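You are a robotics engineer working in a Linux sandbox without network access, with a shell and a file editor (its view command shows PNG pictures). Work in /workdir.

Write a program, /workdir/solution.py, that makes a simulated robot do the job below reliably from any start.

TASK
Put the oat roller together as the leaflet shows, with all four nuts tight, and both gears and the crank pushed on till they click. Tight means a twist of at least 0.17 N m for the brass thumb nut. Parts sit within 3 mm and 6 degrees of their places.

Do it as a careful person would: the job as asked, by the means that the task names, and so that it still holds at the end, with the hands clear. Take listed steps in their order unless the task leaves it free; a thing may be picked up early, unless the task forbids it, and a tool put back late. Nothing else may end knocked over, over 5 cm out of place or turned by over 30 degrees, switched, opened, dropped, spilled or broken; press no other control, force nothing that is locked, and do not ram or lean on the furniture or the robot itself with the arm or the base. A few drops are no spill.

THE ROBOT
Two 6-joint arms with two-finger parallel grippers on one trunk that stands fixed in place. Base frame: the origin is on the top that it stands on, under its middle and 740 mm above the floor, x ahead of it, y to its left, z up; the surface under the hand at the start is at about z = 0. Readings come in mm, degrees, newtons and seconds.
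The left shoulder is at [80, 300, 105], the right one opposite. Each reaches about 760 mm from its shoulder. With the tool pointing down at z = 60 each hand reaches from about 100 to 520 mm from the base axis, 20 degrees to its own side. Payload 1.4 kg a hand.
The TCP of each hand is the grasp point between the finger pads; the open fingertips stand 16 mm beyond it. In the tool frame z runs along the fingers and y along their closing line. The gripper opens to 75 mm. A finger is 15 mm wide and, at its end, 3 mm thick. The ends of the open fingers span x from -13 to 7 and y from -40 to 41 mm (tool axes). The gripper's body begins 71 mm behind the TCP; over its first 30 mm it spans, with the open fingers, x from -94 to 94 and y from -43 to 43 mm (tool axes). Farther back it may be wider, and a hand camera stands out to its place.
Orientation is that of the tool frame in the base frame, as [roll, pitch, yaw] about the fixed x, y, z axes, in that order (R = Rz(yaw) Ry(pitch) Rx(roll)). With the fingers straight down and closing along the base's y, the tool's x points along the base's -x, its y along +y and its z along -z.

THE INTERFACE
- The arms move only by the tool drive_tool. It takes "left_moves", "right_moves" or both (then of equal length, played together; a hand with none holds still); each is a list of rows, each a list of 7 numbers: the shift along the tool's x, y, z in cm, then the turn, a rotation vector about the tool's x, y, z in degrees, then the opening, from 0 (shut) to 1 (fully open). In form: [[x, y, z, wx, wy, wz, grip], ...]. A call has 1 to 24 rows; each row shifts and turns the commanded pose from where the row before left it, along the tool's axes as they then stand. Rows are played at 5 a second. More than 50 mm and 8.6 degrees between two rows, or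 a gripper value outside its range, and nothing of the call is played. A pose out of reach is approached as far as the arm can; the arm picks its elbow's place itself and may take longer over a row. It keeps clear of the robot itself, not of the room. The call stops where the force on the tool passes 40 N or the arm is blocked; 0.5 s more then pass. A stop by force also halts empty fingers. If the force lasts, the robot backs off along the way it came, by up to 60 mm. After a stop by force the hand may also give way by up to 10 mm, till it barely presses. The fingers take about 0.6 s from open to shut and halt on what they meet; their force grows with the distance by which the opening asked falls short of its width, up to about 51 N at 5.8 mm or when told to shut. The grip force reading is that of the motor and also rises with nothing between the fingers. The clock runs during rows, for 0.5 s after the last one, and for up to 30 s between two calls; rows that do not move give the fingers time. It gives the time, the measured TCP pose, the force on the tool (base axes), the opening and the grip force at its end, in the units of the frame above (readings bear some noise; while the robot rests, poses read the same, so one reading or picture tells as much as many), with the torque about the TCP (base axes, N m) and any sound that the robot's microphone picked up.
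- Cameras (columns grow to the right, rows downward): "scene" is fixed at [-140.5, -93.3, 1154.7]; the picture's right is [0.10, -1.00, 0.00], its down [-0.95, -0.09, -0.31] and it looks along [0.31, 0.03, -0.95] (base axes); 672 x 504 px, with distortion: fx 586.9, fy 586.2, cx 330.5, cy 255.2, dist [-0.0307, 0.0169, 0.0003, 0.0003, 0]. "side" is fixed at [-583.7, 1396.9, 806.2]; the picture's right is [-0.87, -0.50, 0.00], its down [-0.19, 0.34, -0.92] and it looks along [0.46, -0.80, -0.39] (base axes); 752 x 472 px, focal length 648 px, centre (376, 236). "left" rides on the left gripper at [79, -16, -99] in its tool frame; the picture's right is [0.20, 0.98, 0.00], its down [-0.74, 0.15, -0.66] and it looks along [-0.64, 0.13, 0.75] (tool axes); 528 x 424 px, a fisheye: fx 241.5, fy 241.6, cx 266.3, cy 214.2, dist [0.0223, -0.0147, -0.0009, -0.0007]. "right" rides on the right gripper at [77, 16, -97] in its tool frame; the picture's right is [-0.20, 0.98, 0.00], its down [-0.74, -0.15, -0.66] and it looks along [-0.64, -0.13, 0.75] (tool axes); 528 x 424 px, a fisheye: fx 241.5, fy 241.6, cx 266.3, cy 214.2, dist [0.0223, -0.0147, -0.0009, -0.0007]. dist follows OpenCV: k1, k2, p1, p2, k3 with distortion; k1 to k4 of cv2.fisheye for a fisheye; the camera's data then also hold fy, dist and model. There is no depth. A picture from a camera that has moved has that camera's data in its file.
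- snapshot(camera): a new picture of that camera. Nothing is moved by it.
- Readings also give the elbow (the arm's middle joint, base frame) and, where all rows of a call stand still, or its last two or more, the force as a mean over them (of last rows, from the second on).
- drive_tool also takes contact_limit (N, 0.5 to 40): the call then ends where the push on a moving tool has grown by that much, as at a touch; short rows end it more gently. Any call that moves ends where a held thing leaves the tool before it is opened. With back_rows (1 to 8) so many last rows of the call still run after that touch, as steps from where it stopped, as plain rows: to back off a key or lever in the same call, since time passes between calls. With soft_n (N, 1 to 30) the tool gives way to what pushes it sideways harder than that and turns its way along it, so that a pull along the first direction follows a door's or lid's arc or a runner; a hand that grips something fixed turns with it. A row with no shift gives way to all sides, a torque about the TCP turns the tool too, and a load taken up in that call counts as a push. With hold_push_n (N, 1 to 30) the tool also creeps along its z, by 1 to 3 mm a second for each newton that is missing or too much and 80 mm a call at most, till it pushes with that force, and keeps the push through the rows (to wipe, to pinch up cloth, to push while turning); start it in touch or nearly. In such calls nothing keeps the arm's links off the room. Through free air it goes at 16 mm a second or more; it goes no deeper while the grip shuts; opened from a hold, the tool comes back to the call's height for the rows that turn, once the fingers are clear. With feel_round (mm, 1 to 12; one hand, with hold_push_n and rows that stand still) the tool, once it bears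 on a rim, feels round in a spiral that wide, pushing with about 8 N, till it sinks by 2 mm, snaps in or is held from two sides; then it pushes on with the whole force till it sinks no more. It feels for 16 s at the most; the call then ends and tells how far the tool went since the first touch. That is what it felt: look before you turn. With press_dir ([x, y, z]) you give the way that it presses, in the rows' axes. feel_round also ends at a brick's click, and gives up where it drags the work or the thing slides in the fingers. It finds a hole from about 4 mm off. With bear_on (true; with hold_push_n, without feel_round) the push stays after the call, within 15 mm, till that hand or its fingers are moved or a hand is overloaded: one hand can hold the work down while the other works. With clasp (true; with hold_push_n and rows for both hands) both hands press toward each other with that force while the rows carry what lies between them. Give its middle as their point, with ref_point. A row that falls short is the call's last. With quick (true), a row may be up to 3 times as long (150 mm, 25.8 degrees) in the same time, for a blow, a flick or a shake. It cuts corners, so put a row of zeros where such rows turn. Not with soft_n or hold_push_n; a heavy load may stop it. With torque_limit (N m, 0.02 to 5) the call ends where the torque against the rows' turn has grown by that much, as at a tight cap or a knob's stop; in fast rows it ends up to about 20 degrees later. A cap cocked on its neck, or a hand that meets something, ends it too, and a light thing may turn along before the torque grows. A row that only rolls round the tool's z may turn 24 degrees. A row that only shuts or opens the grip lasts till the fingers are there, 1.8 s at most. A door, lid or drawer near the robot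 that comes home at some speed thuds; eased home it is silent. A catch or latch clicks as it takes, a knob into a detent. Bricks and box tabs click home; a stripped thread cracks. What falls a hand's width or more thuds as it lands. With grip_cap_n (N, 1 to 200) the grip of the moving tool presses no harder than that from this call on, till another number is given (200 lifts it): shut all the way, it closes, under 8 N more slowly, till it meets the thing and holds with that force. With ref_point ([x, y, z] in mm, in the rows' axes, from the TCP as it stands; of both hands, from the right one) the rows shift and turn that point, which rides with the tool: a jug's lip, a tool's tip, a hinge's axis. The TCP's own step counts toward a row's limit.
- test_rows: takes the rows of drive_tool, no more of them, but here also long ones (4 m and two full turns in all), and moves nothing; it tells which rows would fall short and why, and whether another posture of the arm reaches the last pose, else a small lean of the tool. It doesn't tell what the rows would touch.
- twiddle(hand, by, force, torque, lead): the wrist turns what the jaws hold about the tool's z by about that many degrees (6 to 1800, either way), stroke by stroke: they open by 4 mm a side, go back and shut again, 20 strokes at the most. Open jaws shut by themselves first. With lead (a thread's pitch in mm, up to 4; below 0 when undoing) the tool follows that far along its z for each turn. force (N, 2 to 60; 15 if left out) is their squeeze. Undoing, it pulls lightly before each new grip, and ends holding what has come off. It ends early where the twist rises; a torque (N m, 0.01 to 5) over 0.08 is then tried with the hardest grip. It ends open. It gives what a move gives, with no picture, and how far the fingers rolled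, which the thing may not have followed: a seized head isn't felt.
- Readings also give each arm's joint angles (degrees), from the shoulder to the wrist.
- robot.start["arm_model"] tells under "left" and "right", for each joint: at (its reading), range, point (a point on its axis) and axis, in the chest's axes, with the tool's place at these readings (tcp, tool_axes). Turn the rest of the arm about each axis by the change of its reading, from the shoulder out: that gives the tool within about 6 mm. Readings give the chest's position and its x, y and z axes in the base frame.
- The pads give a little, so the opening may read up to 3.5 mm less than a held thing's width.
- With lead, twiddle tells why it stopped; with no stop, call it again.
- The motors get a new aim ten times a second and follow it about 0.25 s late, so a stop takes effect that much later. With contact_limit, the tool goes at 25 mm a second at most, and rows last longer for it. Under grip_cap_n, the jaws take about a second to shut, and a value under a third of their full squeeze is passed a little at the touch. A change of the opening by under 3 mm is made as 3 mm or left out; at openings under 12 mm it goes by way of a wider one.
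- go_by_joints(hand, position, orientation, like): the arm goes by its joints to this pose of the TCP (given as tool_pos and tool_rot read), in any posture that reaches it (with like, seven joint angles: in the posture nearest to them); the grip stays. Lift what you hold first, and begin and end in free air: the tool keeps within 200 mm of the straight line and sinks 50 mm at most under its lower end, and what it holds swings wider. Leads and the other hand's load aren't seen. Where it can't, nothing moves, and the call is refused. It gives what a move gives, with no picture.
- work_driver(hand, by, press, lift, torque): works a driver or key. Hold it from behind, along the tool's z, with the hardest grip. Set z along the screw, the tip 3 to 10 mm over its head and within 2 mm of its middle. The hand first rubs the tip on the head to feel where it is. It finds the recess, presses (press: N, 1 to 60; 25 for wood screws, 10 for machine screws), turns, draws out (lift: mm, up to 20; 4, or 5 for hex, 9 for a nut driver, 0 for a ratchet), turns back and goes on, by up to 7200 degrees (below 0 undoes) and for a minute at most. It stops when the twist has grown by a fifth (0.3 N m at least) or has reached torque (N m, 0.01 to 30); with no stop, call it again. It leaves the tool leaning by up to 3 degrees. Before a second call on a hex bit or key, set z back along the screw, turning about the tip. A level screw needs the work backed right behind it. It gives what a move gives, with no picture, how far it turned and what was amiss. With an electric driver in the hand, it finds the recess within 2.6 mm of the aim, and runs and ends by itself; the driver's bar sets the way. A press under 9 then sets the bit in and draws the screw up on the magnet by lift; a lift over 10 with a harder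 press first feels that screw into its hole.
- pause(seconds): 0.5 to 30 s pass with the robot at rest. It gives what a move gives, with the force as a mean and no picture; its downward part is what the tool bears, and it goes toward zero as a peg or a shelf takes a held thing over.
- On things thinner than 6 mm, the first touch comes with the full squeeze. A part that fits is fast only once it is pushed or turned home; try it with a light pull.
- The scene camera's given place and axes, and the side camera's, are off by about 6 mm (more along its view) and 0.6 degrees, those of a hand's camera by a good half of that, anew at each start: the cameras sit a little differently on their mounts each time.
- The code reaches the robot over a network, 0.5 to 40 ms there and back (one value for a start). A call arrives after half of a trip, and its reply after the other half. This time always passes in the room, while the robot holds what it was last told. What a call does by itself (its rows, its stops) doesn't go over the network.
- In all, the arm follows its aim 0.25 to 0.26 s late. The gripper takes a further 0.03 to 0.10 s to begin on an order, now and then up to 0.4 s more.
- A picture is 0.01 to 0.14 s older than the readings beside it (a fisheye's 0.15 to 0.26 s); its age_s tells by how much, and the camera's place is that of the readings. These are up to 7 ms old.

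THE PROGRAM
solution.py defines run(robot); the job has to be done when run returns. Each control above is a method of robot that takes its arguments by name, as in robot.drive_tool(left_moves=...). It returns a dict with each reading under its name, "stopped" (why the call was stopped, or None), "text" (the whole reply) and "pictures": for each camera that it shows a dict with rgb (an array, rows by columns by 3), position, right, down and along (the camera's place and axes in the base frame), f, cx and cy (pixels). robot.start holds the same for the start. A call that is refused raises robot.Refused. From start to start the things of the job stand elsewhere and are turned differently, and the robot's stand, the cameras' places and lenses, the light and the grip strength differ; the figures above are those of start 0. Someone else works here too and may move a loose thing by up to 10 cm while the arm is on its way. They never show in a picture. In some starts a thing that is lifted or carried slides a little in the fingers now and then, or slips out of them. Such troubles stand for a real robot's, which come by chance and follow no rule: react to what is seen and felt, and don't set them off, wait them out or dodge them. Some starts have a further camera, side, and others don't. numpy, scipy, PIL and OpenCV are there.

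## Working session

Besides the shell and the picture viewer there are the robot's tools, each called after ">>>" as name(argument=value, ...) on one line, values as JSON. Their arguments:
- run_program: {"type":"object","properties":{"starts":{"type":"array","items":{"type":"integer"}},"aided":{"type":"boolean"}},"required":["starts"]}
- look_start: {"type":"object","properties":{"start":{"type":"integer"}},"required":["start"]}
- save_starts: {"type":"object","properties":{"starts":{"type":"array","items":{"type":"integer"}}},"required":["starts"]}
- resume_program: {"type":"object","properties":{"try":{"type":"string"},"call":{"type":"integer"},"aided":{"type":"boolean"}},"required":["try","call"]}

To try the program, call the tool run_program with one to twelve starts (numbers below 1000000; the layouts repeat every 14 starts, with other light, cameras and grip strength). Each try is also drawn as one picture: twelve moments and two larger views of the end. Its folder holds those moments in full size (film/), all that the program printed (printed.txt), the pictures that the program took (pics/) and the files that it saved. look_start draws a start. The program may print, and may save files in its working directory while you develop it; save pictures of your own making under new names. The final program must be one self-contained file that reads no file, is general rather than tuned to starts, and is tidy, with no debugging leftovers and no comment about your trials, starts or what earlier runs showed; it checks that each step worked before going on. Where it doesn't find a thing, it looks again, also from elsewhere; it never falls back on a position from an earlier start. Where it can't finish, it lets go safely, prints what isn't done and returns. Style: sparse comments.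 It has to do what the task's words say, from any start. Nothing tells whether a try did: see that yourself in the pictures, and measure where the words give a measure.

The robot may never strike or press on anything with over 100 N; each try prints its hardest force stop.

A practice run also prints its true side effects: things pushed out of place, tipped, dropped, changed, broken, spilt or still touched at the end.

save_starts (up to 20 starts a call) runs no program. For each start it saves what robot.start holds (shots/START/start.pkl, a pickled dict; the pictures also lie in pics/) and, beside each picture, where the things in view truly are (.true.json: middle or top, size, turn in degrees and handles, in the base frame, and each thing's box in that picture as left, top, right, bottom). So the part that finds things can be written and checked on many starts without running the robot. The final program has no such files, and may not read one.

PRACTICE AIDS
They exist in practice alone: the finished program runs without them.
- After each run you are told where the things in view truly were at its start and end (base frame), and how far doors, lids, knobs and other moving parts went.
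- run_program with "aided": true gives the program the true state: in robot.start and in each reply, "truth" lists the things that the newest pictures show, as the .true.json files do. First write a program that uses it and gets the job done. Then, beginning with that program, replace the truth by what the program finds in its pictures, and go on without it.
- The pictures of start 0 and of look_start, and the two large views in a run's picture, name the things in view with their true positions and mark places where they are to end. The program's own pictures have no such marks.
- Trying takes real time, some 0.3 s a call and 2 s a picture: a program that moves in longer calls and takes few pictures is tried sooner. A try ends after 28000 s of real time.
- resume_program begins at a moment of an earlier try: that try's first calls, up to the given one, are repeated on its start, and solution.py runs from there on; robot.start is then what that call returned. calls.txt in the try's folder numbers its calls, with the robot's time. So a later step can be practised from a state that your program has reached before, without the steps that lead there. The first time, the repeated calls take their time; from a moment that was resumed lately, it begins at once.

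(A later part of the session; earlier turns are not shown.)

```bash
cd /workdir; cat src/j_move.py src/k_haul.py
```

```text
# ---------------------------------------------------------------- rearranging things on the table

def floor_map(points, discs=()):
    """A function that tells how far places on the table are from some points, from discs (x, y, r) and from the trunk."""
    corner, free = np.array(EVERYWHERE[0]), np.ones((525, 350), np.uint8)
    cells = np.clip((points[:, :2] - corner) / 4 + 0.5, 0, (349, 524)).astype(int)
    free[cells[:, 1], cells[:, 0]] = 0
    for x, y, r in [(0, 0, 50), (-60, 0, 50), *discs]:
        cv2.circle(free, (round((x - corner[0]) / 4), round((y - corner[1]) / 4)), round(r / 4), 0, -1)
    distance = 4 * cv2.distanceTransform(free, cv2.DIST_L2, 5)
    return lambda P: lookup(distance, (P[..., :2] - corner) / 4)


def beyond(value, low, high):
    return np.maximum(np.maximum(low - value, value - high), 0)


def reach_of(arm, P):
    return np.linalg.norm(P[..., :2] - arm.chain.foot[:2], axis=-1)


def finger_spots(thing, outward):
    """Where a fingertip may draw a thing in: hooked over its far top edge, or pressed on its top."""
    P = apply(thing.pose, thing.shape.skin[0])
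    centre = P.mean(0)
    P = P[np.abs((P - centre) @ np.cross(UP, outward)) < 5]
    along, top = (P - centre) @ outward, P[:, 2].max()
    spots = [(along[P[:, 2] > top - 2.5].max() + 6, top - 1.6)]
    spots += [(s, P[np.abs(along - s) < 3, 2].max()) for s in (0, -8, -24, -40) if np.any(np.abs(along - s) < 3)]
    return [np.r_[(centre + s * outward)[:2], z] for s, z in spots]


class Mover(Hands):
    def pick_ways(self, thing, skip=()):
        return by_cost(way for arm in self.arms
                       for way in pick_choices(Room(arm, skip, alone=True), thing.kind, thing.pose, grips_of(thing.kind)).some(8))

    def place_ways(self, thing, places, skip=()):
        rooms = [Room(arm, (thing, *skip), alone=True) for arm in self.arms]
        return by_cost(way for room, place in product(rooms, places)
                       for way in place_choices(room, thing.kind, place, grips_of(thing.kind)).some(max(3, 8 // len(places))))

    def carry_ways(self, things, places, skip=(), extra=()):
        """Ways to take one of some like things straight to one of the places."""
        kind, ways = things[0].kind, []
        for arm in self.arms:
            room = Room(arm, skip, alone=True)
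            ends = [place_choices(Room(arm, skip, extra, True), kind, place, grips_of(kind)) for place in places]
            for thing in things:
                first = pick_choices(room, kind, thing.pose, grips_of(kind))
                for k, second in enumerate(ends):
                    for way in cheapest(first, second):
                        way.thing, way.place = thing, k
                        ways.append(way)
        return by_cost(ways)

    def stops(self, thing, lying, zone):
        """Clear places for a thing, within the part of the table that things stood on, and what each costs."""
        space = floor_map(Room(self.arms[0], (thing,), alone=True).points, [*self.reserved, *zone])
        spots = np.array(list(product(range(-20, 660, 24), range(-720, 721, 24), [0])), float)
        spots = spots[((spots[:, :2] @ self.table[:, :2].T + self.table[:, 2]).max(1) < -0.5 * thing.shape.radius) & (space(spots) > 20)]
        spins = rz(np.arange(0, 1 if thing.kind in ROUND else 360 / len(symmetries(thing.kind)), 20.0))
        lying = moved(lying, -apply(lying, thing.shape.middle) * [1, 1, 0])
        stops = (moved(np.tile(np.eye(4), (len(spots), 1, 1)), spots)[:, None] @ spins @ lying).reshape(-1, 4, 4)
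        room = (space(apply(stops, thing.shape.balls[:, :3])) - thing.shape.balls[:, 3]).min(1)
        stops, room = stops[room > 10], room[room > 10]
        awkward = [np.minimum(beyond(reach_of(arm, stops[:, :3, 3]), 230, 500) / 100, 1.5) for arm in self.arms]
        return stops, 25 / np.minimum(room, 60) + np.min(awkward, 0) + 0.4 * np.max(awkward, 0)

    def best_stop(self, thing, lying, givers, takers=(), zone=()):
        """A place where one of the giving ways can leave a thing for one of the taking ways: (giver, pose), or None."""
        kind, legs = thing.kind, [leg for leg in (givers, takers) if leg]
        stops, cost = self.stops(thing, lying, zone)
        poses = stops[:, None] @ symmetries(kind)[::3 if kind in ROUND else 1]

        def bound(way):
            G = poses @ way.grip.tool
            level = slant(G.reshape(-1, 1, 4, 4)).reshape(G.shape[:2])
            return (level + np.maximum(strain(way.arm, G), strain(way.arm, G @ shift(z=-42)))).min(1)

        def exact(leg, way, T):
            if leg is givers:
                return place_choices(rooms[way.arm], kind, Place(T), [way.grip]).exact(0)[0]
            return pick_choices(Room(way.arm, (thing,), [(thing.shape, T)], True), kind, T, [way.grip]).exact(0)[0]

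        rooms = {arm: Room(arm, (thing,), alone=True) for arm in self.arms}
        tables, best = [np.array([way.cost + bound(way) for way in leg]) for leg in legs] if len(stops) else [], (np.inf, None)
        for tries in range(200 if tables else 0):
            total = cost + sum(table.min(0) for table in tables)
            s = total.argmin()
            if total[s] + 0.3 + tries / 20 >= best[0]:
                break
            near, found = np.linalg.norm(stops[:, :2, 3] - stops[s, :2, 3], axis=1) < 40, cost[s]
            chosen = [table[:, s].argmin() for table in tables]
            for leg, table, i in zip(legs, tables, chosen):
                true = leg[i].cost + exact(leg, leg[i], stops[s])
                table[i, near] += np.clip(true - table[i, s], 0, 1.5)
                found += true
            cost[s] += 1
            if found < best[0]:
                best = found, (givers[chosen[0]], stops[s])
        return best[1]

    def relay(self, thing, givers, takers=(), zone=()):
        found = self.best_stop(thing, thing.pose if thing.pose[2, 3] < 30 else thing.stood, givers, takers, zone)
        log('RELAY', thing.kind, np.round(thing.middle), len(givers), len(takers), found and np.round(found[1][:2, 3]))  #D
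        if found:
            self.pick(thing, found[0])
            self.set_down(found[0].arm, found[1])
        return bool(found)

    def put_aside(self, thing, zone=(), busy=()):
        if not self.relay(thing, self.lay_hold(thing, busy), (), zone):
            raise Trouble('there is no room for the %s' % thing.kind)

    def make_way(self, plan, busy):
        """Puts aside the loose thing that is most in the way of a plan; False if the plan fails even without them all."""
        others = [t for t in self.loose() if t not in busy and t.kind not in ROLLERS]
        ways = plan(others) if others and len(busy) < 4 else []
        if not ways:
            return False
        zone = ways[0].zone

        def distance(thing):
            balls = placed(thing.pose, thing.shape.balls)
            return (cdist(balls[:, :3], zone[:, :3]) - balls[:, 3:] - zone[:, 3]).min()

        blocker = min(others, key=distance)
        log('MAKE WAY', blocker.kind, distance(blocker), [t.kind for t in busy])  #D
        self.put_aside(blocker, zone[zone[:, 2] - zone[:, 3] < 2 * blocker.middle[2] + 10][:, [0, 1, 3]], busy)
        return True

    def lay_hold(self, thing, busy=()):
        """Ways to pick a thing up, once others are out of the way and it has been drawn within reach."""
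        busy, failed = (*busy, thing), 0
        for _ in range(12):
            ways = self.pick_ways(thing)
            if ways:
                return ways
            if not self.make_way(lambda skip: self.pick_ways(thing, skip), busy):
                ways = self.draw_ways(thing)
                if ways:
                    failed += not self.draw(thing, ways[failed // 2 % len(ways)], min(5 + 2.5 * failed, 10))
                elif not self.make_way(lambda skip: self.draw_ways(thing, skip), busy):
                    break
        raise Trouble('the %s cannot be reached' % thing.kind)

    def draw_ways(self, thing, skip=()):
        """For each spot of a far thing, the best way to draw it nearer with a fingertip."""
        arm = min(self.arms, key=lambda a: reach_of(a, thing.middle))
        room, balls = Room(arm, (thing, *skip), alone=True), placed(thing.pose, thing.shape.balls)
        space, radial = floor_map(room.points), unit((thing.middle - arm.chain.foot) * [1, 1, 0])
        skin, wanted = apply(thing.pose, thing.shape.skin[0][::3]), np.clip(reach_of(arm, thing.middle) - 615, 35, 70)
        found = {}
        for angle, length in product((0, 15, -15, 30, -30, 45, -45), (wanted, 30) if reach_of(arm, thing.middle) > 560 else ()):
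            outward = apply(rz(angle), radial)
            steps = np.outer(np.linspace(0, -length, 5), outward)
            gaps = space(skin + steps[:, None]).min(1)
            if gaps[1:].min() < min(gaps[0], 8):
                continue
            for k, spot in enumerate(finger_spots(thing, outward)):
                own = k / 2 + (angle / 30) ** 2 + (wanted - length) / 25 + 10 / min(gaps[-1] + 3, 30)
                if k in found and found[k].cost < own + 1:
                    continue
                G = touches(spot, UP, radial, (-12, 0, 12), range(34, 76, 3), 13)
                G = G[apply(G, hand_shape(13, arm.chain.sign).hull)[..., 2].min(-1) > 3]
                paths = np.stack([moved(G, 2.5 * UP), moved(G, 16 * UP), moved(G, 2.5 * UP + steps[-1])], 1)
                for way in Choices(room, [Grip(np.eye(4), spot, 0, own)], paths[None], (0,)).some(1) if len(G) else []:
                    way.step, way.swept = steps[-1], np.vstack([balls + [*step, 0] for step in steps])
                    found[k] = min(way, found.get(k, way), key=lambda w: w.cost)
        return by_cost(found.values())

    def draw(self, thing, way, force):
        """Draws a thing along the table with a fingertip; True if it followed."""
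        arm, G = way.arm, moved(way.path[0], -2.5 * UP)
        point, start, offset = apply(inv(G), way.grip.centre), thing.middle, moved(G, -thing.middle)
        log('DRAW', thing.kind, np.round(thing.middle), round(reach_of(arm, thing.middle)), np.round(G[:3, :3].T, 2).tolist(), way.grip.centre - start, way.step, round(way.cost, 1), force)  #D
        self.go(arm, arm.joints_for(moved(G, 28 * UP + 40 * unit(way.step)))[0], 13)
        self.world.loosen(thing, spread((0, 0, thing.kind not in ROUND), (1, 1, 0)), flat_axes(thing))
        self.sight(arm, thing)
        arm.line(moved(offset, thing.middle + 16 * UP + 12 * unit(way.step)))
        self.sight(arm, thing)
        G, start, push = moved(offset, thing.middle), thing.middle, (point, -force * UP)
        arm.line(moved(G, 5 * UP), 5)
        log('over', apply(arm.pose, point) - apply(G, point), arm.force, arm.q, arm.stopped)  #D
        arm.line(G, 3, trust=0, push=push)
        log('pressed', apply(arm.pose, point) - apply(G, point), arm.force, arm.stopped)  #D
        arm.line(moved(G, way.step), 8, trust=0, push=push)
        log('drawn', apply(arm.pose, point) - apply(G, point), arm.force, arm.stopped)  #D
        arm.line(moved(G, way.step + 25 * UP), 8, trust=0)
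        view, T = View(arm.picture()), thing.pose
        for share in (0.9, 0.5, 0):
            self.world.put_on_table(thing, moved(T, share * way.step), 8, 10)
            arm.look(view)
            if (thing.match or 0) > 0.45:
                log('after', thing.middle - start, thing.match)  #D
                return np.linalg.norm(thing.middle - start) > 12
        self.refind(thing)
        return np.linalg.norm(thing.middle - start) > 12


# ---------------------------------------------------------------- bringing the base to where it can be worked on

SWING = 170.0
XS, YS, YAWS = np.arange(-40, 810, 10.0), np.arange(-760, 770, 10.0), np.arange(0, 360, 6.0)
RELAY_COST = 1.5


def spin(v, angle):
    c, s = np.cos(angle), np.sin(angle)
    return np.stack([c * v[..., 0] - s * v[..., 1], s * v[..., 0] + c * v[..., 1]], -1)


def trail(stud, step, pieces=4):
    """How the base (x, y, yaw in radians, from where it stood) swings behind a stud that is drawn along a step."""
    states, yaw = [], np.zeros(stud.shape[:-1])
    for k in range(pieces):
        lever = unit(spin(stud, yaw))
        yaw = yaw + (lever[..., 0] * step[..., 1] - lever[..., 1] * step[..., 0]) / pieces / SWING
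        states.append(np.concatenate([stud + step * (k + 1) / pieces - spin(stud, yaw), yaw[..., None]], -1))
    return np.stack(states, -2)


STROKES = np.array([(stud, length * spin(unit(stud), np.radians(angle))) for stud in STUDS
                    for angle in range(-100, 101, 25) for length in (45, 80, 120)])
TRAILS = trail(STROKES[:, 0], STROKES[:, 1])


def flat_pose(state):
    return moved(rz(np.degrees(state[..., 2])), state * [1, 1, 0])


def flat_state(T):
    return np.r_[T[:2, 3], np.radians(yaw_of(T))]


def onward(state, move):
    return np.concatenate([state[..., :2] + spin(move, state[..., 2]), state[..., 2:] + move[..., 2:]], -1)


def cell(state):
    return (np.round(np.degrees(state[..., 2]) / 6).astype(int) % len(YAWS),
            *(np.clip(np.round((state[..., k] - ticks[0]) / 10).astype(int), 0, len(ticks) - 1) for k, ticks in enumerate((XS, YS))))


def contacts(outlines, margin):
    """For each yaw and place of the base, one bit for each outline that it comes near."""
    ring = margin * spin(np.array([1.0, 0]), np.arange(8) * np.pi / 4)
    plate = (np.array(list(product((-85, 85), (-72, 72))))[:, None] + ring).reshape(-1, 2)
    bits = np.zeros((len(YAWS), len(XS), len(YS)), np.int32)
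    for k, outline in enumerate(outlines):
        outline = outline[ConvexHull(outline[:, :2]).vertices, :2] - (XS[0], YS[0])
        for layer, yaw in zip(bits, np.radians(YAWS)):
            P = np.round(1.6 * (outline[:, None] + spin(plate, yaw)).reshape(-1, 2)[:, ::-1]).astype(np.int32)
            layer |= cv2.fillConvexPoly(np.zeros_like(layer), cv2.convexHull(P), 1 << k, shift=4)
    return bits


def outline(thing):
    return apply(thing.pose, thing.shape.hull)


class Hauler(Mover):
    def roller_tables(self, arm, kind):
        """The cost of taking a roller from the cradle to its seat, as the first and as the second, by the base's distance and turn."""
        grips, place = grips_of(kind), SEATS[kind][0]
        others = [t for t in self.loose() + [self.base] if t.kind not in ROLLERS]
        ways = pick_choices(Room(arm, others, alone=True), kind, self.world.of(kind)[0].pose, grips).some(len(grips))
        bases = np.array([shift(*arm.chain.foot[:2]) @ shift(r) for r in range(180, 661, 20)])[:, None] @ rz(np.arange(0, 360, 10.0))
        mate = ROLLERS[kind == ROLLERS[0]]
        kit = [apply(seat.goal, shape_of('frame').skin[0]) for seat in SEATS['frame']] + [shape_of('base').skin[0]]
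        kit, beside = np.vstack([P[P[:, 2] > 75][::2] for P in kit]), apply(SEATS[mate][0].goal, shape_of(mate).skin[0])
        tables = np.full((2, *bases.shape[:2]), 9.0)
        for way in ways:
            hand = hand_shape(round(way.grip.opening(2)), arm.chain.sign)
            for G in (place.goals(kind) @ way.grip.tool)[::2]:
                if G[2, 2] < -0.2 and hand.clears(apply(inv(G), kit), 1.5):
                    cost = way.cost + 0.6 * G[2, 1] ** 2 + strain(arm, bases[..., None, :, :] @ place.paths(G)[[0, 3, 4]]).max(-1)
                    for table in tables[:1 + hand.clears(apply(inv(G), beside), 1.5)]:
                        np.minimum(table, cost, out=table)
        return tables + 10 * (tables == 9) + 0.3 * maximum_filter(tables, (1, 3, 3), mode=('nearest', 'nearest', 'wrap'))

    def awkwardness(self):
        """For each yaw and place of the base, what it would cost to put the kit together there."""
        yaw, P = np.radians(YAWS)[:, None, None], np.dstack(np.meshgrid(XS, YS, indexing='ij'))
        gears, rollers, cost = [], [], np.zeros((len(YAWS), len(XS), len(YS)))
        for arm in self.arms:
            d, r = P - arm.chain.foot[:2], reach_of(arm, P)
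            turned = np.degrees(yaw - np.arctan2(d[..., 1], d[..., 0])) % 360
            gears.append((beyond(r, 345, 445) / 18) ** 2 + (beyond(turned, 125, 235) / 12) ** 2)
            at = np.clip(np.round((r - 180) / 20).astype(int), 0, 24), np.round(turned / 10).astype(int) % 36
            rollers.append([table[at] for kind in ROLLERS for table in self.roller_tables(arm, kind)])
        fluted, fluted_last, black, black_last = np.min(rollers, 0)
        cost += np.min(gears, 0) + 0.6 * np.minimum(fluted + black_last, black + fluted_last)
        tall = floor_map(apply(self.world.of('leaflet')[0].pose, shape_of('leaflet').skin[0]))
        for ahead, room in ((0, 175), (150, 110), (220, 110)):
            cost += np.minimum((beyond(tall(P + spin(np.array([ahead, 0]), yaw)), room, np.inf) / 20) ** 2, 9)
        for thing in self.loose():
            cost += 0.6 * np.all([(reach_of(arm, thing.middle) > 640) | (reach_of(arm, P) > 520) for arm in self.arms], 0)
            arm = min(self.arms, key=lambda a: reach_of(a, thing.middle))
            if reach_of(arm, thing.middle) > 560 or thing.kind in ROLLERS:
                lane = floor_map(np.linspace(arm.chain.foot, thing.middle, 200))
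                cost += np.minimum((beyond(lane(P), 150, np.inf) / 40) ** 2, 3) * (reach_of(arm, thing.middle) > 480)
        for corner, side in product(product((-85, 85), (-72, 72)), self.table):
            cost[P @ side[:2] + spin(np.array(corner), yaw) @ side[:2] + side[2] > 25] = np.inf
        return cost

    def base_route(self, awkward, stuck, barred):
        """The cheapest strokes for the base, the states that it passes, and the things that must make way."""
        free = [t for t in self.loose() if t.kind not in ROLLERS and t not in stuck and min(reach_of(a, t.middle) for a in self.arms) < 640]
        fixed = [outline(t) for t in self.world.known if t not in free and t is not self.base]
        fixed += [*np.split(FOOT_PLATES, 2), np.array(list(product((-100, 45), (-45, 45))))]
        blocked = (contacts(fixed, 8) > 0) | (awkward == np.inf)
        touched, crowded = (contacts(list(map(outline, free)), margin) for margin in (6, 26))
        finish = awkward + 1.5 * (contacts(fixed, 26) > 0)
        hope = np.where(blocked, np.inf, finish).astype(np.float32)
        for _, (axis, step) in product(range(36), enumerate((0.13, 0.07, 0.07))):
            np.minimum(hope, np.minimum(np.roll(hope, 1, axis), np.roll(hope, -1, axis)) + np.float32(step), out=hope)
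        start = flat_state(self.base.pose)
        states, cost, bits, strokes = start[None], np.zeros(1), np.zeros(1, np.int32), np.zeros((1, 0), int)
        best = np.inf, [], 0
        for depth in range(12):
            last = bits | crowded[cell(states)] * bool(depth)
            total = cost + RELAY_COST * np.bitwise_count(last) + np.minimum(finish[cell(states)], 1e4)
            if total.min() < best[0]:
                best = total.min(), strokes[total.argmin()], last[total.argmin()]
            passed = onward(states[:, None, None], TRAILS)
            ends = [states[:, None, :2] + spin(v, states[:, None, 2]) for v in (STROKES[:, 0], STROKES.sum(1))]
            effort = np.min([sum((beyond(reach_of(arm, end), 230, 520) / 70) ** 2 for end in ends) for arm in self.arms], 0)
            allowed = (effort < 5) & ~blocked[cell(passed)].any(-1)
            if not depth:
                allowed[0, barred] = False
            i, k = np.nonzero(allowed)
            states, cost, strokes = passed[i, k, -1], cost[i] + 1 + effort[i, k], np.c_[strokes[i], k]
            bits = bits[i] | np.bitwise_or.reduce(touched[cell(passed[i, k])], -1)
            order = np.argsort(cost + RELAY_COST * np.bitwise_count(bits) + hope[cell(states)])
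            order = order[np.sort(np.unique(np.ravel_multi_index([c[order] // 2 for c in cell(states)], hope.shape), return_index=True)[1])][:2500]
            states, cost, bits, strokes = states[order], cost[order], bits[order], strokes[order]
            if not len(order) or cost.min() + hope.min() > best[0]:
                break
        passed = [start]
        for k in best[1]:
            passed += list(onward(passed[-1], TRAILS[k]))
        log('ROUTE', round(best[0], 1), list(best[1]), 'from', start * [1, 1, 57.3], 'to', passed[-1] * [1, 1, 57.3], round(finish[cell(passed[-1])], 1), round(hope.min(), 1), [t.kind for k, t in enumerate(free) if best[2] >> k & 1])  #D
        return list(best[1]), passed, [t for k, t in enumerate(free) if best[2] >> k & 1]

    def reserve(self, states):
        end = flat_pose(states[-1])
        self.reserved = [(*apply(flat_pose(state), (x, y, 0))[:2], 52) for state in states for x, y in product((-52, 0, 52), (-38, 38))]
        self.reserved += [(*apply(end, (x, 0, 0))[:2], r) for x, r in ((0, 135), (130, 55), (190, 55))]

    def haul_ways(self, stroke):
        base, (stud, step) = self.base, STROKES[stroke]
        grips = [g for g in grips_of('base') if np.allclose(g.centre[:2], stud)]
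        force, ways = base.pose[:3, :3] @ np.r_[3.5 * unit(step), 10], []
        for arm in self.arms:
            ends = []
            for T in (base.pose, base.pose @ flat_pose(TRAILS[stroke, -1])):
                room, G = Room(arm, (base,), [(base.shape, T)], True), T @ np.array([g.tool for g in grips])[:, None]
                ends.append(Choices(room, grips, pick_paths(G), (6, 4), wrench(room, G, force)))
            ways += cheapest(*ends)
        return by_cost(ways)

    def haul(self, stroke, way):
        """Takes most of the base's weight at one stud and draws it along the table."""
        base, arm, (stud, step) = self.base, way.arm, STROKES[stroke]
        self.grasp(base, way)
        arm.fingers(0)
        if not 1.5 < arm.opening < 8:
            raise Trouble('the grip on a stud failed')
        B, point, tool = base.pose, apply(inv(arm.hold.tool), arm.hold.centre), inv(base.pose) @ arm.pose
        start = apply(arm.pose, point)
        for lift in range(16, 32, 3):
            push = point, B[:3, :3] @ np.r_[5 * unit(step), lift]
            arm.line(moved(B @ tool, 4 * UP), 3, trust=0, push=push)
            log('lift', lift, arm.opening, apply(arm.pose, point) - start, arm.force, arm.torque, round(gap(arm.pose, B @ tool)[1], 1))  #D
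            if apply(arm.pose, point)[2] > start[2] + 8 or abs(arm.force[2]) > 25 or arm.stopped:
                break
        way_points = moved(B @ flat_pose(TRAILS[stroke]) @ tool, 4 * UP)
        arm.follow(arm.joints_for(way_points)[0], 7, trust=0, push=push)
        log('hauled', arm.opening, apply(arm.pose, point) - apply(way_points[-1], point), arm.force, arm.torque, round(gap(arm.pose, way_points[-1])[1], 1), arm.stopped)  #D
        T = B @ flat_pose(trail(stud, ((apply(arm.pose, point) - start) @ B[:3, :3])[:2])[-1])
        self.world.put(base, T, None, spread((0.05, 0.05, 2 + np.linalg.norm(step) / 20), (2, 2, 0.1)), shift(*stud))
        arm.line(T @ tool, 3, trust=0)
        arm.fingers(arm.hold.opening(way.spare))
        arm.resync()
        arm.retreat(42)
        self.sight(arm, base)
        log('after', flat_state(T) * [1, 1, 57.3], flat_state(base.pose) * [1, 1, 57.3], base.match, 'planned', flat_state(B @ flat_pose(TRAILS[stroke, -1])) * [1, 1, 57.3], 'stud', stud, 'step', step)  #D

    def bring_base(self):
        awkward, stuck, barred, hauls = self.awkwardness(), [], [], 0
        for _ in range(36):
            in_the_way = []
            try:
                self.review()
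                strokes, states, in_the_way = self.base_route(awkward, stuck, barred)
                if not strokes or hauls > 13:
                    break
                self.reserve(states)
                if in_the_way:
                    in_the_way.sort(key=lambda t: np.linalg.norm(t.middle - self.base.middle))
                    self.put_aside(in_the_way[0])
                    continue
                barred.append(strokes[0])
                for way in self.haul_ways(strokes[0])[:1]:
                    self.haul(strokes[0], way)
                    barred, hauls = [], hauls + 1
            except Trouble as trouble:
                stuck += [t for t in in_the_way[:1] if not t.lost]
                self.recover(trouble)
        self.reserve([flat_state(self.base.pose)])

    def recover(self, trouble):
        """Frees the hands after a step went wrong."""
        log('TROUBLE', repr(trouble), traceback.format_exc() if not isinstance(trouble, Trouble) else '')  #D
        if self.tried:
            self.tried.cost, self.tried = self.tried.cost + 0.8, None
        for arm in self.arms:
            arm.resync()
            if arm.held:
                self.put_back(arm)
            elif arm.pose[2, 3] < 230:
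                if arm.grip < arm.opening - 1:
                    arm.fingers(arm.opening + 10)
                arm.retreat(30)

    def put_back(self, arm):
        thing, place = arm.held, arm.place
        if place and place.left(thing.pose) < place.entry + 8 and gap(place.at(place.left(thing.pose)), thing.pose)[0] < 12:
            arm.line(place.at(place.entry + 16 - place.left(thing.pose), arm.pose), 4, trust=0)
        self.check_hold(arm, 2)
        grip, room = Grip(inv(thing.rel), arm.hold.centre, arm.hold.width, 0), Room(arm, alone=True, slack=2.5)
        if thing.kind in ROLLERS or place_choices(room, thing.kind, Place(thing.stood), [grip]).some(1):
            return self.set_down(arm, thing.stood)
        found = self.best_stop(thing, thing.stood, [SimpleNamespace(arm=arm, grip=grip, cost=0)])
        if not found:
            raise Trouble('there is no room for the %s' % thing.kind)
        self.set_down(arm, found[1])
```

```bash
cd /workdir; cat src/l_job.py src/z_dev.py e.py mk.sh
```

```text
# ---------------------------------------------------------------- the job

CARRIERS = {'fluted roller': 'frame', 'black roller': 'frame', 'white gear': 'black roller', 'brass gear': 'fluted roller',
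            'crank': 'fluted roller', 'hopper': 'bar', 'lid': 'hopper'}
CLICKING = ('white gear', 'brass gear', 'crank')
RING = rz(np.arange(0, 360, 60.0))[:, :3, 0]
PRESS_SPOTS = {'frame': [(0, -30, 82), (0, 0, 82), (0, 30, 82)], 'bar': [(0, -26, 9.8), (0, 26, 9.8)],
               'white gear': 9 * RING + (0, 0, 12), 'brass gear': 10 * RING + (0, 0, 12), 'crank': [(17, 0, 0), (17, 0, -5)]}
NUT_TRAVEL = 1960


class Job(Hauler):
    def anchor(self, kind):
        """The kit's frame as it is given by the parts that a kind of part sits on."""
        carriers = self.world.of(CARRIERS.get(kind))
        if not carriers:
            return self.base.pose
        own = [(-40, 0, 0), (40, 0, 0)] if len(carriers) == 1 else [(0, 0, 0)]
        due, found = (np.vstack([apply(T, own) for T in poses]) for poses in zip(*[(t.seat.goal, t.rel) for t in carriers]))
        angle = np.angle(complex(*(found[1] - found[0])[:2]) / complex(*(due[1] - due[0])[:2]), True)
        return self.base.pose @ shift(*found.mean(0)) @ rz(angle) @ shift(*-due.mean(0))

    def fetch(self, kind, seats):
        """Gets a part into a hand that can put it in one of the seats: (arm, seat)."""
        relays = 0
        for _ in range(10):
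            self.review()
            things, places = self.loose(kind), [seat.on(self.anchor(kind)) for seat in seats]
            direct = self.carry_ways(things, places)
            takers = self.place_ways(things[0], places)
            log('FETCH', kind, [round(w.cost, 1) for w in direct[:3]], [round(w.cost, 1) for w in takers[:3]])  #D
            if kind in ROLLERS and not direct:
                if not self.make_way(lambda skip: self.carry_ways(things, places, skip), things):
                    if not self.make_way(lambda skip: self.place_ways(things[0], places, skip), things):
                        break
            elif not takers and not direct:
                if not self.make_way(lambda skip: self.place_ways(things[0], places, skip), ()):
                    break
            else:
                thing = direct[0].thing if direct else min(things, key=lambda t: np.linalg.norm(t.middle - self.base.middle))
                if not direct or (takers and not relays and kind not in ROLLERS and direct[0].cost > takers[0].cost + 3.5):
                    givers, relays = self.lay_hold(thing), relays + 1
                    if not direct and self.carry_ways([thing], places) or self.relay(thing, givers, takers):
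                        continue
                    if not direct:
                        self.put_aside(thing, [(*thing.middle[:2], 60)])
                        continue
                self.pick(direct[0].thing, direct[0])
                return direct[0].arm, seats[direct[0].place]
        raise Trouble('the %s cannot be brought to its place' % kind)

    def mount(self, kind):
        taken = [t.seat.goal[:3, 3] for t in self.world.of(kind) if t.seat]
        arm, seat = self.fetch(kind, [s for s in SEATS[kind] if not any(np.allclose(s.goal[:3, 3], p) for p in taken)])
        thing = arm.held
        turn, spare = self.insert(arm, lambda: seat.on(self.anchor(kind)))
        place = seat.on(self.anchor(kind))
        if kind in ('frame', 'box'):
            self.slide(arm, place, turn, place.short + 4)
            arm.line(moved(place.at(place.short + 2), place.lean) @ turn @ inv(thing.rel), 3, trust=0)
        arm.clicked = False
        if kind in CLICKING:
            self.slide(arm, place, turn, 3)
            if place.push and not arm.clicked:
                self.push(arm, place.goal @ turn @ inv(thing.rel), thing.rel[:3, 3], place.out, (6, 12, 18, 24, 30))
        elif not self.slide(arm, place, turn, place.short, place.lean) and place.left(thing.pose) > place.short + 6:
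            raise Trouble('the %s sticks on its way in' % kind)
        thing.seat, thing.clicked = copy(seat), arm.clicked
        thing.seat.goal = seat.goal @ turn
        self.let_go(arm, arm.hold.opening(spare), self.base)
        return thing, arm

    def misfit(self, thing, arm=None):
        """Looks how a part sits: how far it is from home along its way in, across it, and by what angle; None if it does not show."""
        seat, about = thing.seat, shift(*thing.shape.middle)
        self.world.loosen(self.base, spread((0, 0, 0.3), (0.5, 0.5, 0)))
        for _ in range(2):
            arm = arm or self.vantage(thing.middle, 170)
            if thing.kind == 'crank':
                self.find_swing(arm, thing)
            else:
                self.world.loosen(thing, spread((0, 1, 1) if thing.kind in ROLLERS else (1, 1, thing.kind not in ROUND), 1.2), about)
                arm.look()
            self.world.widen(arm, arm.view, thing, [spread((0, k, k) if thing.kind in ROLLERS else (k, k, 0), k) for k in (2.5, 6)], about)
            if (thing.match or 0) > 0.38:
                place, axis = seat.on(self.anchor(thing.kind)), int(np.abs(seat.out @ seat.goal[:3, :3]).argmax())
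                left, axis = place.left(thing.pose), 0 if thing.kind in ROLLERS else axis
                tilt = np.degrees(np.arccos(min(place.goal[:3, axis] @ thing.pose[:3, axis], 1)))
                aside, angle = gap(place.at(left), thing.pose)
                log('MISFIT', thing.kind, round(thing.match, 2), np.round([left, aside, tilt, angle], 1), self.off(thing, place, np.eye(4)))  #D
                return left, aside, tilt if thing.kind in ROUND + ROLLERS + CLICKING else angle
            log('MISFIT', thing.kind, thing.match)  #D
            arm = None
        return None

    def find_swing(self, arm, crank):
        """Finds at what angle the crank hangs on its shaft."""
        view, rel, trials = View(arm.picture()), crank.rel, []
        hanging = shift(*rel[:3, 3])
        for T in (rel, hanging, blend(rel, hanging, 0.5), rel):
            saved, P = self.world.keep(), self.world.P.copy()
            T = max(trials, key=lambda trial: trial[0])[1] if len(trials) == 3 else T
            self.world.put(crank, T, self.base, spread((8, 1.5, 1.5), (2, 0.5, 0.5)))
            arm.look(view)
            trials.append((crank.match or 0, T))
            if len(trials) < 4:
                self.world.P = P
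                self.world.correct(saved, np.zeros(len(P)))

    def finish(self, thing, arm):
        """Checks that a part is home, and presses or screws it home or takes it up again if it is not."""
        kind, seat = thing.kind, thing.seat
        for tries in range(4):
            misfit = self.misfit(thing, arm)
            if misfit is None:
                if self.has_fallen(thing):
                    break
                misfit = 0, 0, 0
            left, aside, angle = misfit
            if kind == 'nut' and aside < 4:
                if thing.clicked and left < 2.2:
                    return
                arm = self.screw(thing, arm)
            elif left < 2 and aside < 2.8 and angle < 5 and (thing.clicked or kind not in CLICKING or tries > 1):
                return
            elif kind in PRESS_SPOTS and aside < 5:
                spots = np.array(PRESS_SPOTS[kind], float)
                heights = apply(thing.rel, spots) @ seat.out
                forces = (8, 16, 24, 32, 40, 48) if kind in CLICKING else (5, 10 + 5 * tries)
                arm = self.press(thing, seat.on(self.anchor(kind)), spots[heights > heights.max() - 1.2], forces, 14 * (kind in ROUND))
                thing.clicked |= arm.clicked
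                self.world.put(thing, moved(thing.rel, -left / 2 * seat.out), self.base, spread(0.5, 0.5 + abs(left) / 2 * np.abs(seat.out @ thing.rel[:3, :3])))
            else:
                self.world.hand_over(thing, None)
                thing.seat = None
                break
        raise Trouble('the %s does not sit right' % kind)

    def has_fallen(self, thing):
        """Whether a part that does not show in its seat lies on the table instead."""
        rel, spot = thing.rel, self.base.middle[:2]
        if self.find([thing], [self.shoot(self.scene)], (spot - 260, spot + 260), 0.8):
            thing.seat = None
            return True
        self.world.put(thing, rel, self.base, spread(1, 1))
        return False

    def sweep(self, arm, nut):
        """The longest clear arc of tool poses round a nut, in the tightening direction, with its worth."""
        room, found = Room(arm, (nut,), alone=True), [(-9, None)]
        axis = shift(*nut.pose[:2, 3], self.base.pose[2, 3] + BAR_TOP + 12.5)
        for lean in (-45, -35, -25, -15, 0):
            G = axis @ rz(-np.arange(0, 360, 10.0)) @ DOWN @ ry(lean) @ shift(z=-10)
            Q, margin = arm.joints_for(G, False)
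            clear = [m > 5 and room.crowding(T[None], 34) < 1 for T, m in zip(G, margin)]
            for i in np.flatnonzero(clear):
                arc = [i]
                for k in np.arange(i + 1, i + 19) % 36:
                    if not clear[k] or np.abs(Q[k] - Q[arc[-1]]).max() > 22:
                        break
                    arc.append(k)
                arc = arc[:len(arc) - 1 + len(arc) % 2]
                found.append((len(arc) + min(margin[arc].min(), 20) / 20 + lean / 100, G[arc]))
        return max(found, key=lambda f: f[0])

    def run_down(self, arm, nut, arc):
        """Spins a nut with quick, light strokes to just short of its seat."""
        aims = list(arm.chain.forward(arm.joints_for(arc[::2])[0]))
        for _ in range(50):
            count = min(len(aims), int((NUT_TRAVEL - nut.turned) / 20) + 1)
            if count < 3:
                break
            here = int(np.argmin([gap(arm.aim, A)[1] for A in aims]))
            back = [arm.aim] + aims[here::-1][1:] + aims[:1]
            done = arm.play(back + aims[:count], [34] * len(back) + [20] * count, quick=True)
            nut.turned += 20 * (count - 1 if done else np.argmin([gap(arm.aim, A)[1] for A in aims]))
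            log('stroke', nut.turned, arm.stopped, round(self.twist(arm, nut), 2), arm.opening, arm.squeeze, arm.force)  #D
        arm.resync()

    def twist(self, arm, nut):
        return arm.torque[2] + np.cross(arm.pose[:3, 3] - nut.pose[:3, 3], arm.force)[2] / 1000

    def tighten(self, arm, nut, arc):
        """Turns a nut on with the hardest grip until it resists well beyond the twist asked for."""
        Q = arm.joints_for(arc)[0]
        for _ in range(2500 // (10 * len(arc))):
            here = int(np.abs(Q - arm.q).sum(1).argmin())
            arm.fingers(34)
            arm.follow(Q[here::-1], trust=0, rest=1, quick=True)
            arm.fingers(0)
            if not 19 < arm.opening < 26:
                raise Trouble('the grip on a nut failed')
            arm.follow(Q[1:], trust=0, rest=0, torque_limit=0.22)
            log('tighten', arm.stopped, self.twist(arm, nut), arm.opening, arm.force, int(np.abs(Q - arm.q).sum(1).argmin()))  #D
            if arm.stopped or self.twist(arm, nut) > 0.18:
                T = arm.pose
                for extra in (4, 9, 14):
                    arm.line(shift(*nut.pose[:3, 3]) @ rz(-extra) @ shift(*-nut.pose[:3, 3]) @ T, trust=0, rest=0)
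                    log('  more', extra, self.twist(arm, nut), arm.opening, arm.force)  #D
                    if self.twist(arm, nut) > 0.35:
                        return True
        return False

    def screw(self, nut, near):
        self.world.pin(nut, nut.seat.at(nut.seat.left(nut.rel)), nut.seat.play)
        _, arc, arm = max(((*self.sweep(a, nut), a) for a in self.arms), key=lambda f: f[0] + 2 * (f[2] is near))
        if arc is None or len(arc) < 5:
            raise Trouble('a nut cannot be turned')
        log('ARC', arm.side, len(arc), arc[0][:3, 2])  #D
        start = int(np.argmin([gap(arm.pose, G)[1] for G in arc[::2]])) * 2
        self.go(arm, arm.joints_for(arc[start] @ shift(z=-30))[0], 34)
        arm.look()
        arc = moved(arc, apply(self.base.pose, nut.seat.goal[:3, 3]) + 12.5 * UP - apply(arc[0], (0, 0, 10)))
        arm.line(arc[start])
        arm.settle(arc[start], (0, 0, 10), within=0.6)
        self.run_down(arm, nut, arc)
        self.world.put(nut, nut.seat.at(0.5), self.base, spread((0.2, 0.2, 0.01), (0.2, 0.2, 2)))
        nut.clicked = self.tighten(arm, nut, arc)
        arm.resync()
        arm.fingers(34)
        arm.retreat()
        return arm

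    def roller_order(self):
        others = [t for t in self.loose() if t.kind not in ROLLERS]

        def cost(order):
            (a, b), places = (self.world.of(kind) for kind in order), [SEATS[kind][0].on(self.anchor(kind)) for kind in order]
            ways = self.carry_ways(a, places[:1], others), self.carry_ways(b, places[1:], others + a, [(a[0].shape, places[0].goal)])
            log('ORDER', order, [w and round(w[0].cost, 1) for w in ways])  #D
            return sum(found[0].cost if found else 50 for found in ways)

        return min((ROLLERS, ROLLERS[::-1]), key=cost)

    def fit(self, kind):
        """Fits one more part of a kind."""
        thing, arm = next(((t, None) for t in self.world.of(kind) if t.seat and not t.done), None) or self.mount(kind)
        self.finish(thing, arm)
        if kind != 'crank':
            self.world.pin(thing, inv(self.base.pose) @ self.anchor(kind) @ thing.seat.goal, thing.seat.play)
        thing.done, self.tried = True, None
        show_truth(self, kind)  #D

    def persist(self, step, *arguments):
        for tries_left in range(5, -1, -1):
            try:
                return step(*arguments)
            except Exception as trouble:
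                self.free_hands(trouble)
                if not tries_left:
                    raise

    def free_hands(self, trouble):
        for _ in range(3):
            with suppress(Exception):
                return self.recover(trouble)
        for arm in self.arms:
            if arm.held:
                self.abandon(arm)

    def abandon(self, arm):
        """Lowers the held thing until it meets something, and lets go."""
        thing = arm.held
        with suppress(Trouble):
            arm.line(moved(arm.pose, -outline(thing)[:, 2].min() * UP), 8, trust=0, contact_limit=5)
        self.let_go(arm, arm.hold.opening(3), None)
        thing.lost = True

    def assemble(self):
        self.persist(self.survey)
        self.persist(self.bring_base)
        for kinds in (('frame', 'box'), None, ('bar', 'nut', *CLICKING, 'hopper', 'lid')):
            for kind in kinds or self.roller_order():
                for _ in range(COUNT[kind]):
                    self.persist(self.fit, kind)


import pickle, time, os, traceback
np.set_printoptions(suppress=True, linewidth=250, precision=2, legacy='1.25')
LOG = None
T0 = time.time()


def log(*a):
    global LOG
    LOG = LOG or open('log.txt', 'w')
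    print('%d %.0f' % (Counter.n, time.time() - T0), *a, file=LOG, flush=True)


class Counter:
    n, pics, truth = 0, 0, {}

    def __init__(self, robot):
        self.robot, self.start, self.Refused = robot, robot.start, robot.Refused

    def __getattr__(self, name):
        def call(**kw):
            r = getattr(self.robot, name)(**kw)
            Counter.n += 1
            Counter.last = {**getattr(Counter, 'last', {}), 'truth': None, **r}
            return r
        return call


def note(self, reply):
    odd = [l for l in reply.get('text', '').split('\n') if l and not l.startswith(('left_', 'right_', 'chest', 'clock', 'picture', 'stops so far')) and 'joints allow' not in l]
    if odd and 'pictures' in reply and not reply['pictures']: log('   !', odd)


def drawn(self, tracks, before):
    log('  look', self.side, 'pic%d' % Counter.n, np.round(gap(before, self.camera), 1), ' '.join('%s%.0f' % (getattr(t.thing, 'kind', 'F')[:3], t.quality * 100) for t in tracks))
    os.makedirs('ov', exist_ok=True)
    im = cv2.resize((255 * (self.view.rgb[..., ::-1] / 255) ** 0.7).astype(np.uint8), None, fx=2, fy=2, interpolation=cv2.INTER_CUBIC)
    for t in tracks:
        for p in t.uv: im[int(np.clip(2 * p[1] + 1, 0, 847)), int(np.clip(2 * p[0] + 1, 0, 1055))] = (0, 255, 0) if t.quality > 0.38 else (0, 0, 255)
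    cv2.imwrite('ov/%d.jpg' % Counter.n, im, [1, 92])


Arm.note, Arm.drawn = note, drawn


class Saver(pickle.Pickler):
    def persistent_id(self, o):
        if isinstance(o, Counter): return 'robot'
        if isinstance(o, View): return 'none'
        if isinstance(o, type) and globals().get(o.__name__) is o and o.__module__ == Job.__module__: return 'class ' + o.__name__
        if isinstance(o, Shape): return 'shape ' + next(k for k in list(COUNT) + list(ROLLERS) if shape_of(k) is o)


class Loader(pickle.Unpickler):
    def persistent_load(self, k):
        return self.robot if k == 'robot' else None if k == 'none' else globals()[k[6:]] if k.startswith('class') else shape_of(k[6:])


def checkpoint(job, name):
    log('CHECKPOINT', name, 'call', Counter.n)
    with open('ck_%s.pkl' % name, 'wb') as f: Saver(f).dump((job, Counter.n))


def restore(path, robot):
    l = Loader(open(path, 'rb')); l.robot = robot
    job, Counter.n = l.load()
    return job


import glob, json


def scene_log(job, shot):
    log('  scene', ' '.join('%s%s' % (t.kind[:3], '--' if t.match is None else '%.0f' % (100 * t.match)) for t in job.world.known if t.kind != 'leaflet'))
    r = Counter.last
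    if r.get('truth') and job.table is not None:
        errs = []
        for k, T in true_world(r['truth']):
            if k != 'cradle' and T[2, 3] < 26 and not any(gap(t.pose, T)[0] < 14 for t in job.world.of(k)):
                if np.abs(apply(inv(job.base.pose), T[:3, 3])[:2]).max() > 90: errs.append('%s %s' % (k, np.round(T[:2, 3])))
        if errs: log('  TRUTH differs', errs)


Chart.tried = lambda *a: None


def show_truth(job, *names):
    r = job.robot.snapshot(camera='scene')
    if not r.get('truth'): return
    B = [T for k, T in true_world(r['truth']) if k == 'base']
    if not B: return log('TRUTH no base')
    B = inv(B[0])
    log('TRUTH base', inv(B)[:2, 3], round(yaw_of(inv(B))), *['%s%s%d' % (KIND[t['name']][:3], np.round(apply(B, t['centre']), 1), wrap(t['yaw'] + yaw_of(B))) for t in r['truth'] if KIND.get(t['name']) in names and np.abs(apply(B, t['centre'])[:2]).max() < 130])


def run(robot):
    robot = Counter(robot)
    job = Job(robot)
    try: number = int(os.getcwd().split('start')[-1])
    except Exception: number = -1
    log('cwd', os.getcwd(), os.cpu_count())
    nuts = number in NUT_STARTS

    def step(f, *a):
        if time.time() - T0 > TIME_CAP: return False
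        try:
            job.persist(f, *a); log('STEP OK', f.__name__, *a, 'clock', Counter.last.get('clock')); return True
        except Exception:
            log('STEP FAILED', f.__name__, *a, traceback.format_exc()[-600:]); return False

    if step(job.survey) and step(job.bring_base):
        for kinds in (('frame', 'box'), None, ('bar', *('nut',) * nuts, *CLICKING, 'hopper', 'lid')):
            for kind in kinds or job.roller_order():
                for _ in range(COUNT[kind]):
                    if not step(job.fit, kind) and kind in ('frame', *ROLLERS): return log('END')
    for arm in job.arms:
        with suppress(Exception): job.park(arm)
    log('END')


NUT_STARTS, TIME_CAP = (46, 47), 4500
cat src/*.py truthpose.py ${1:-e.py} > solution.py
```

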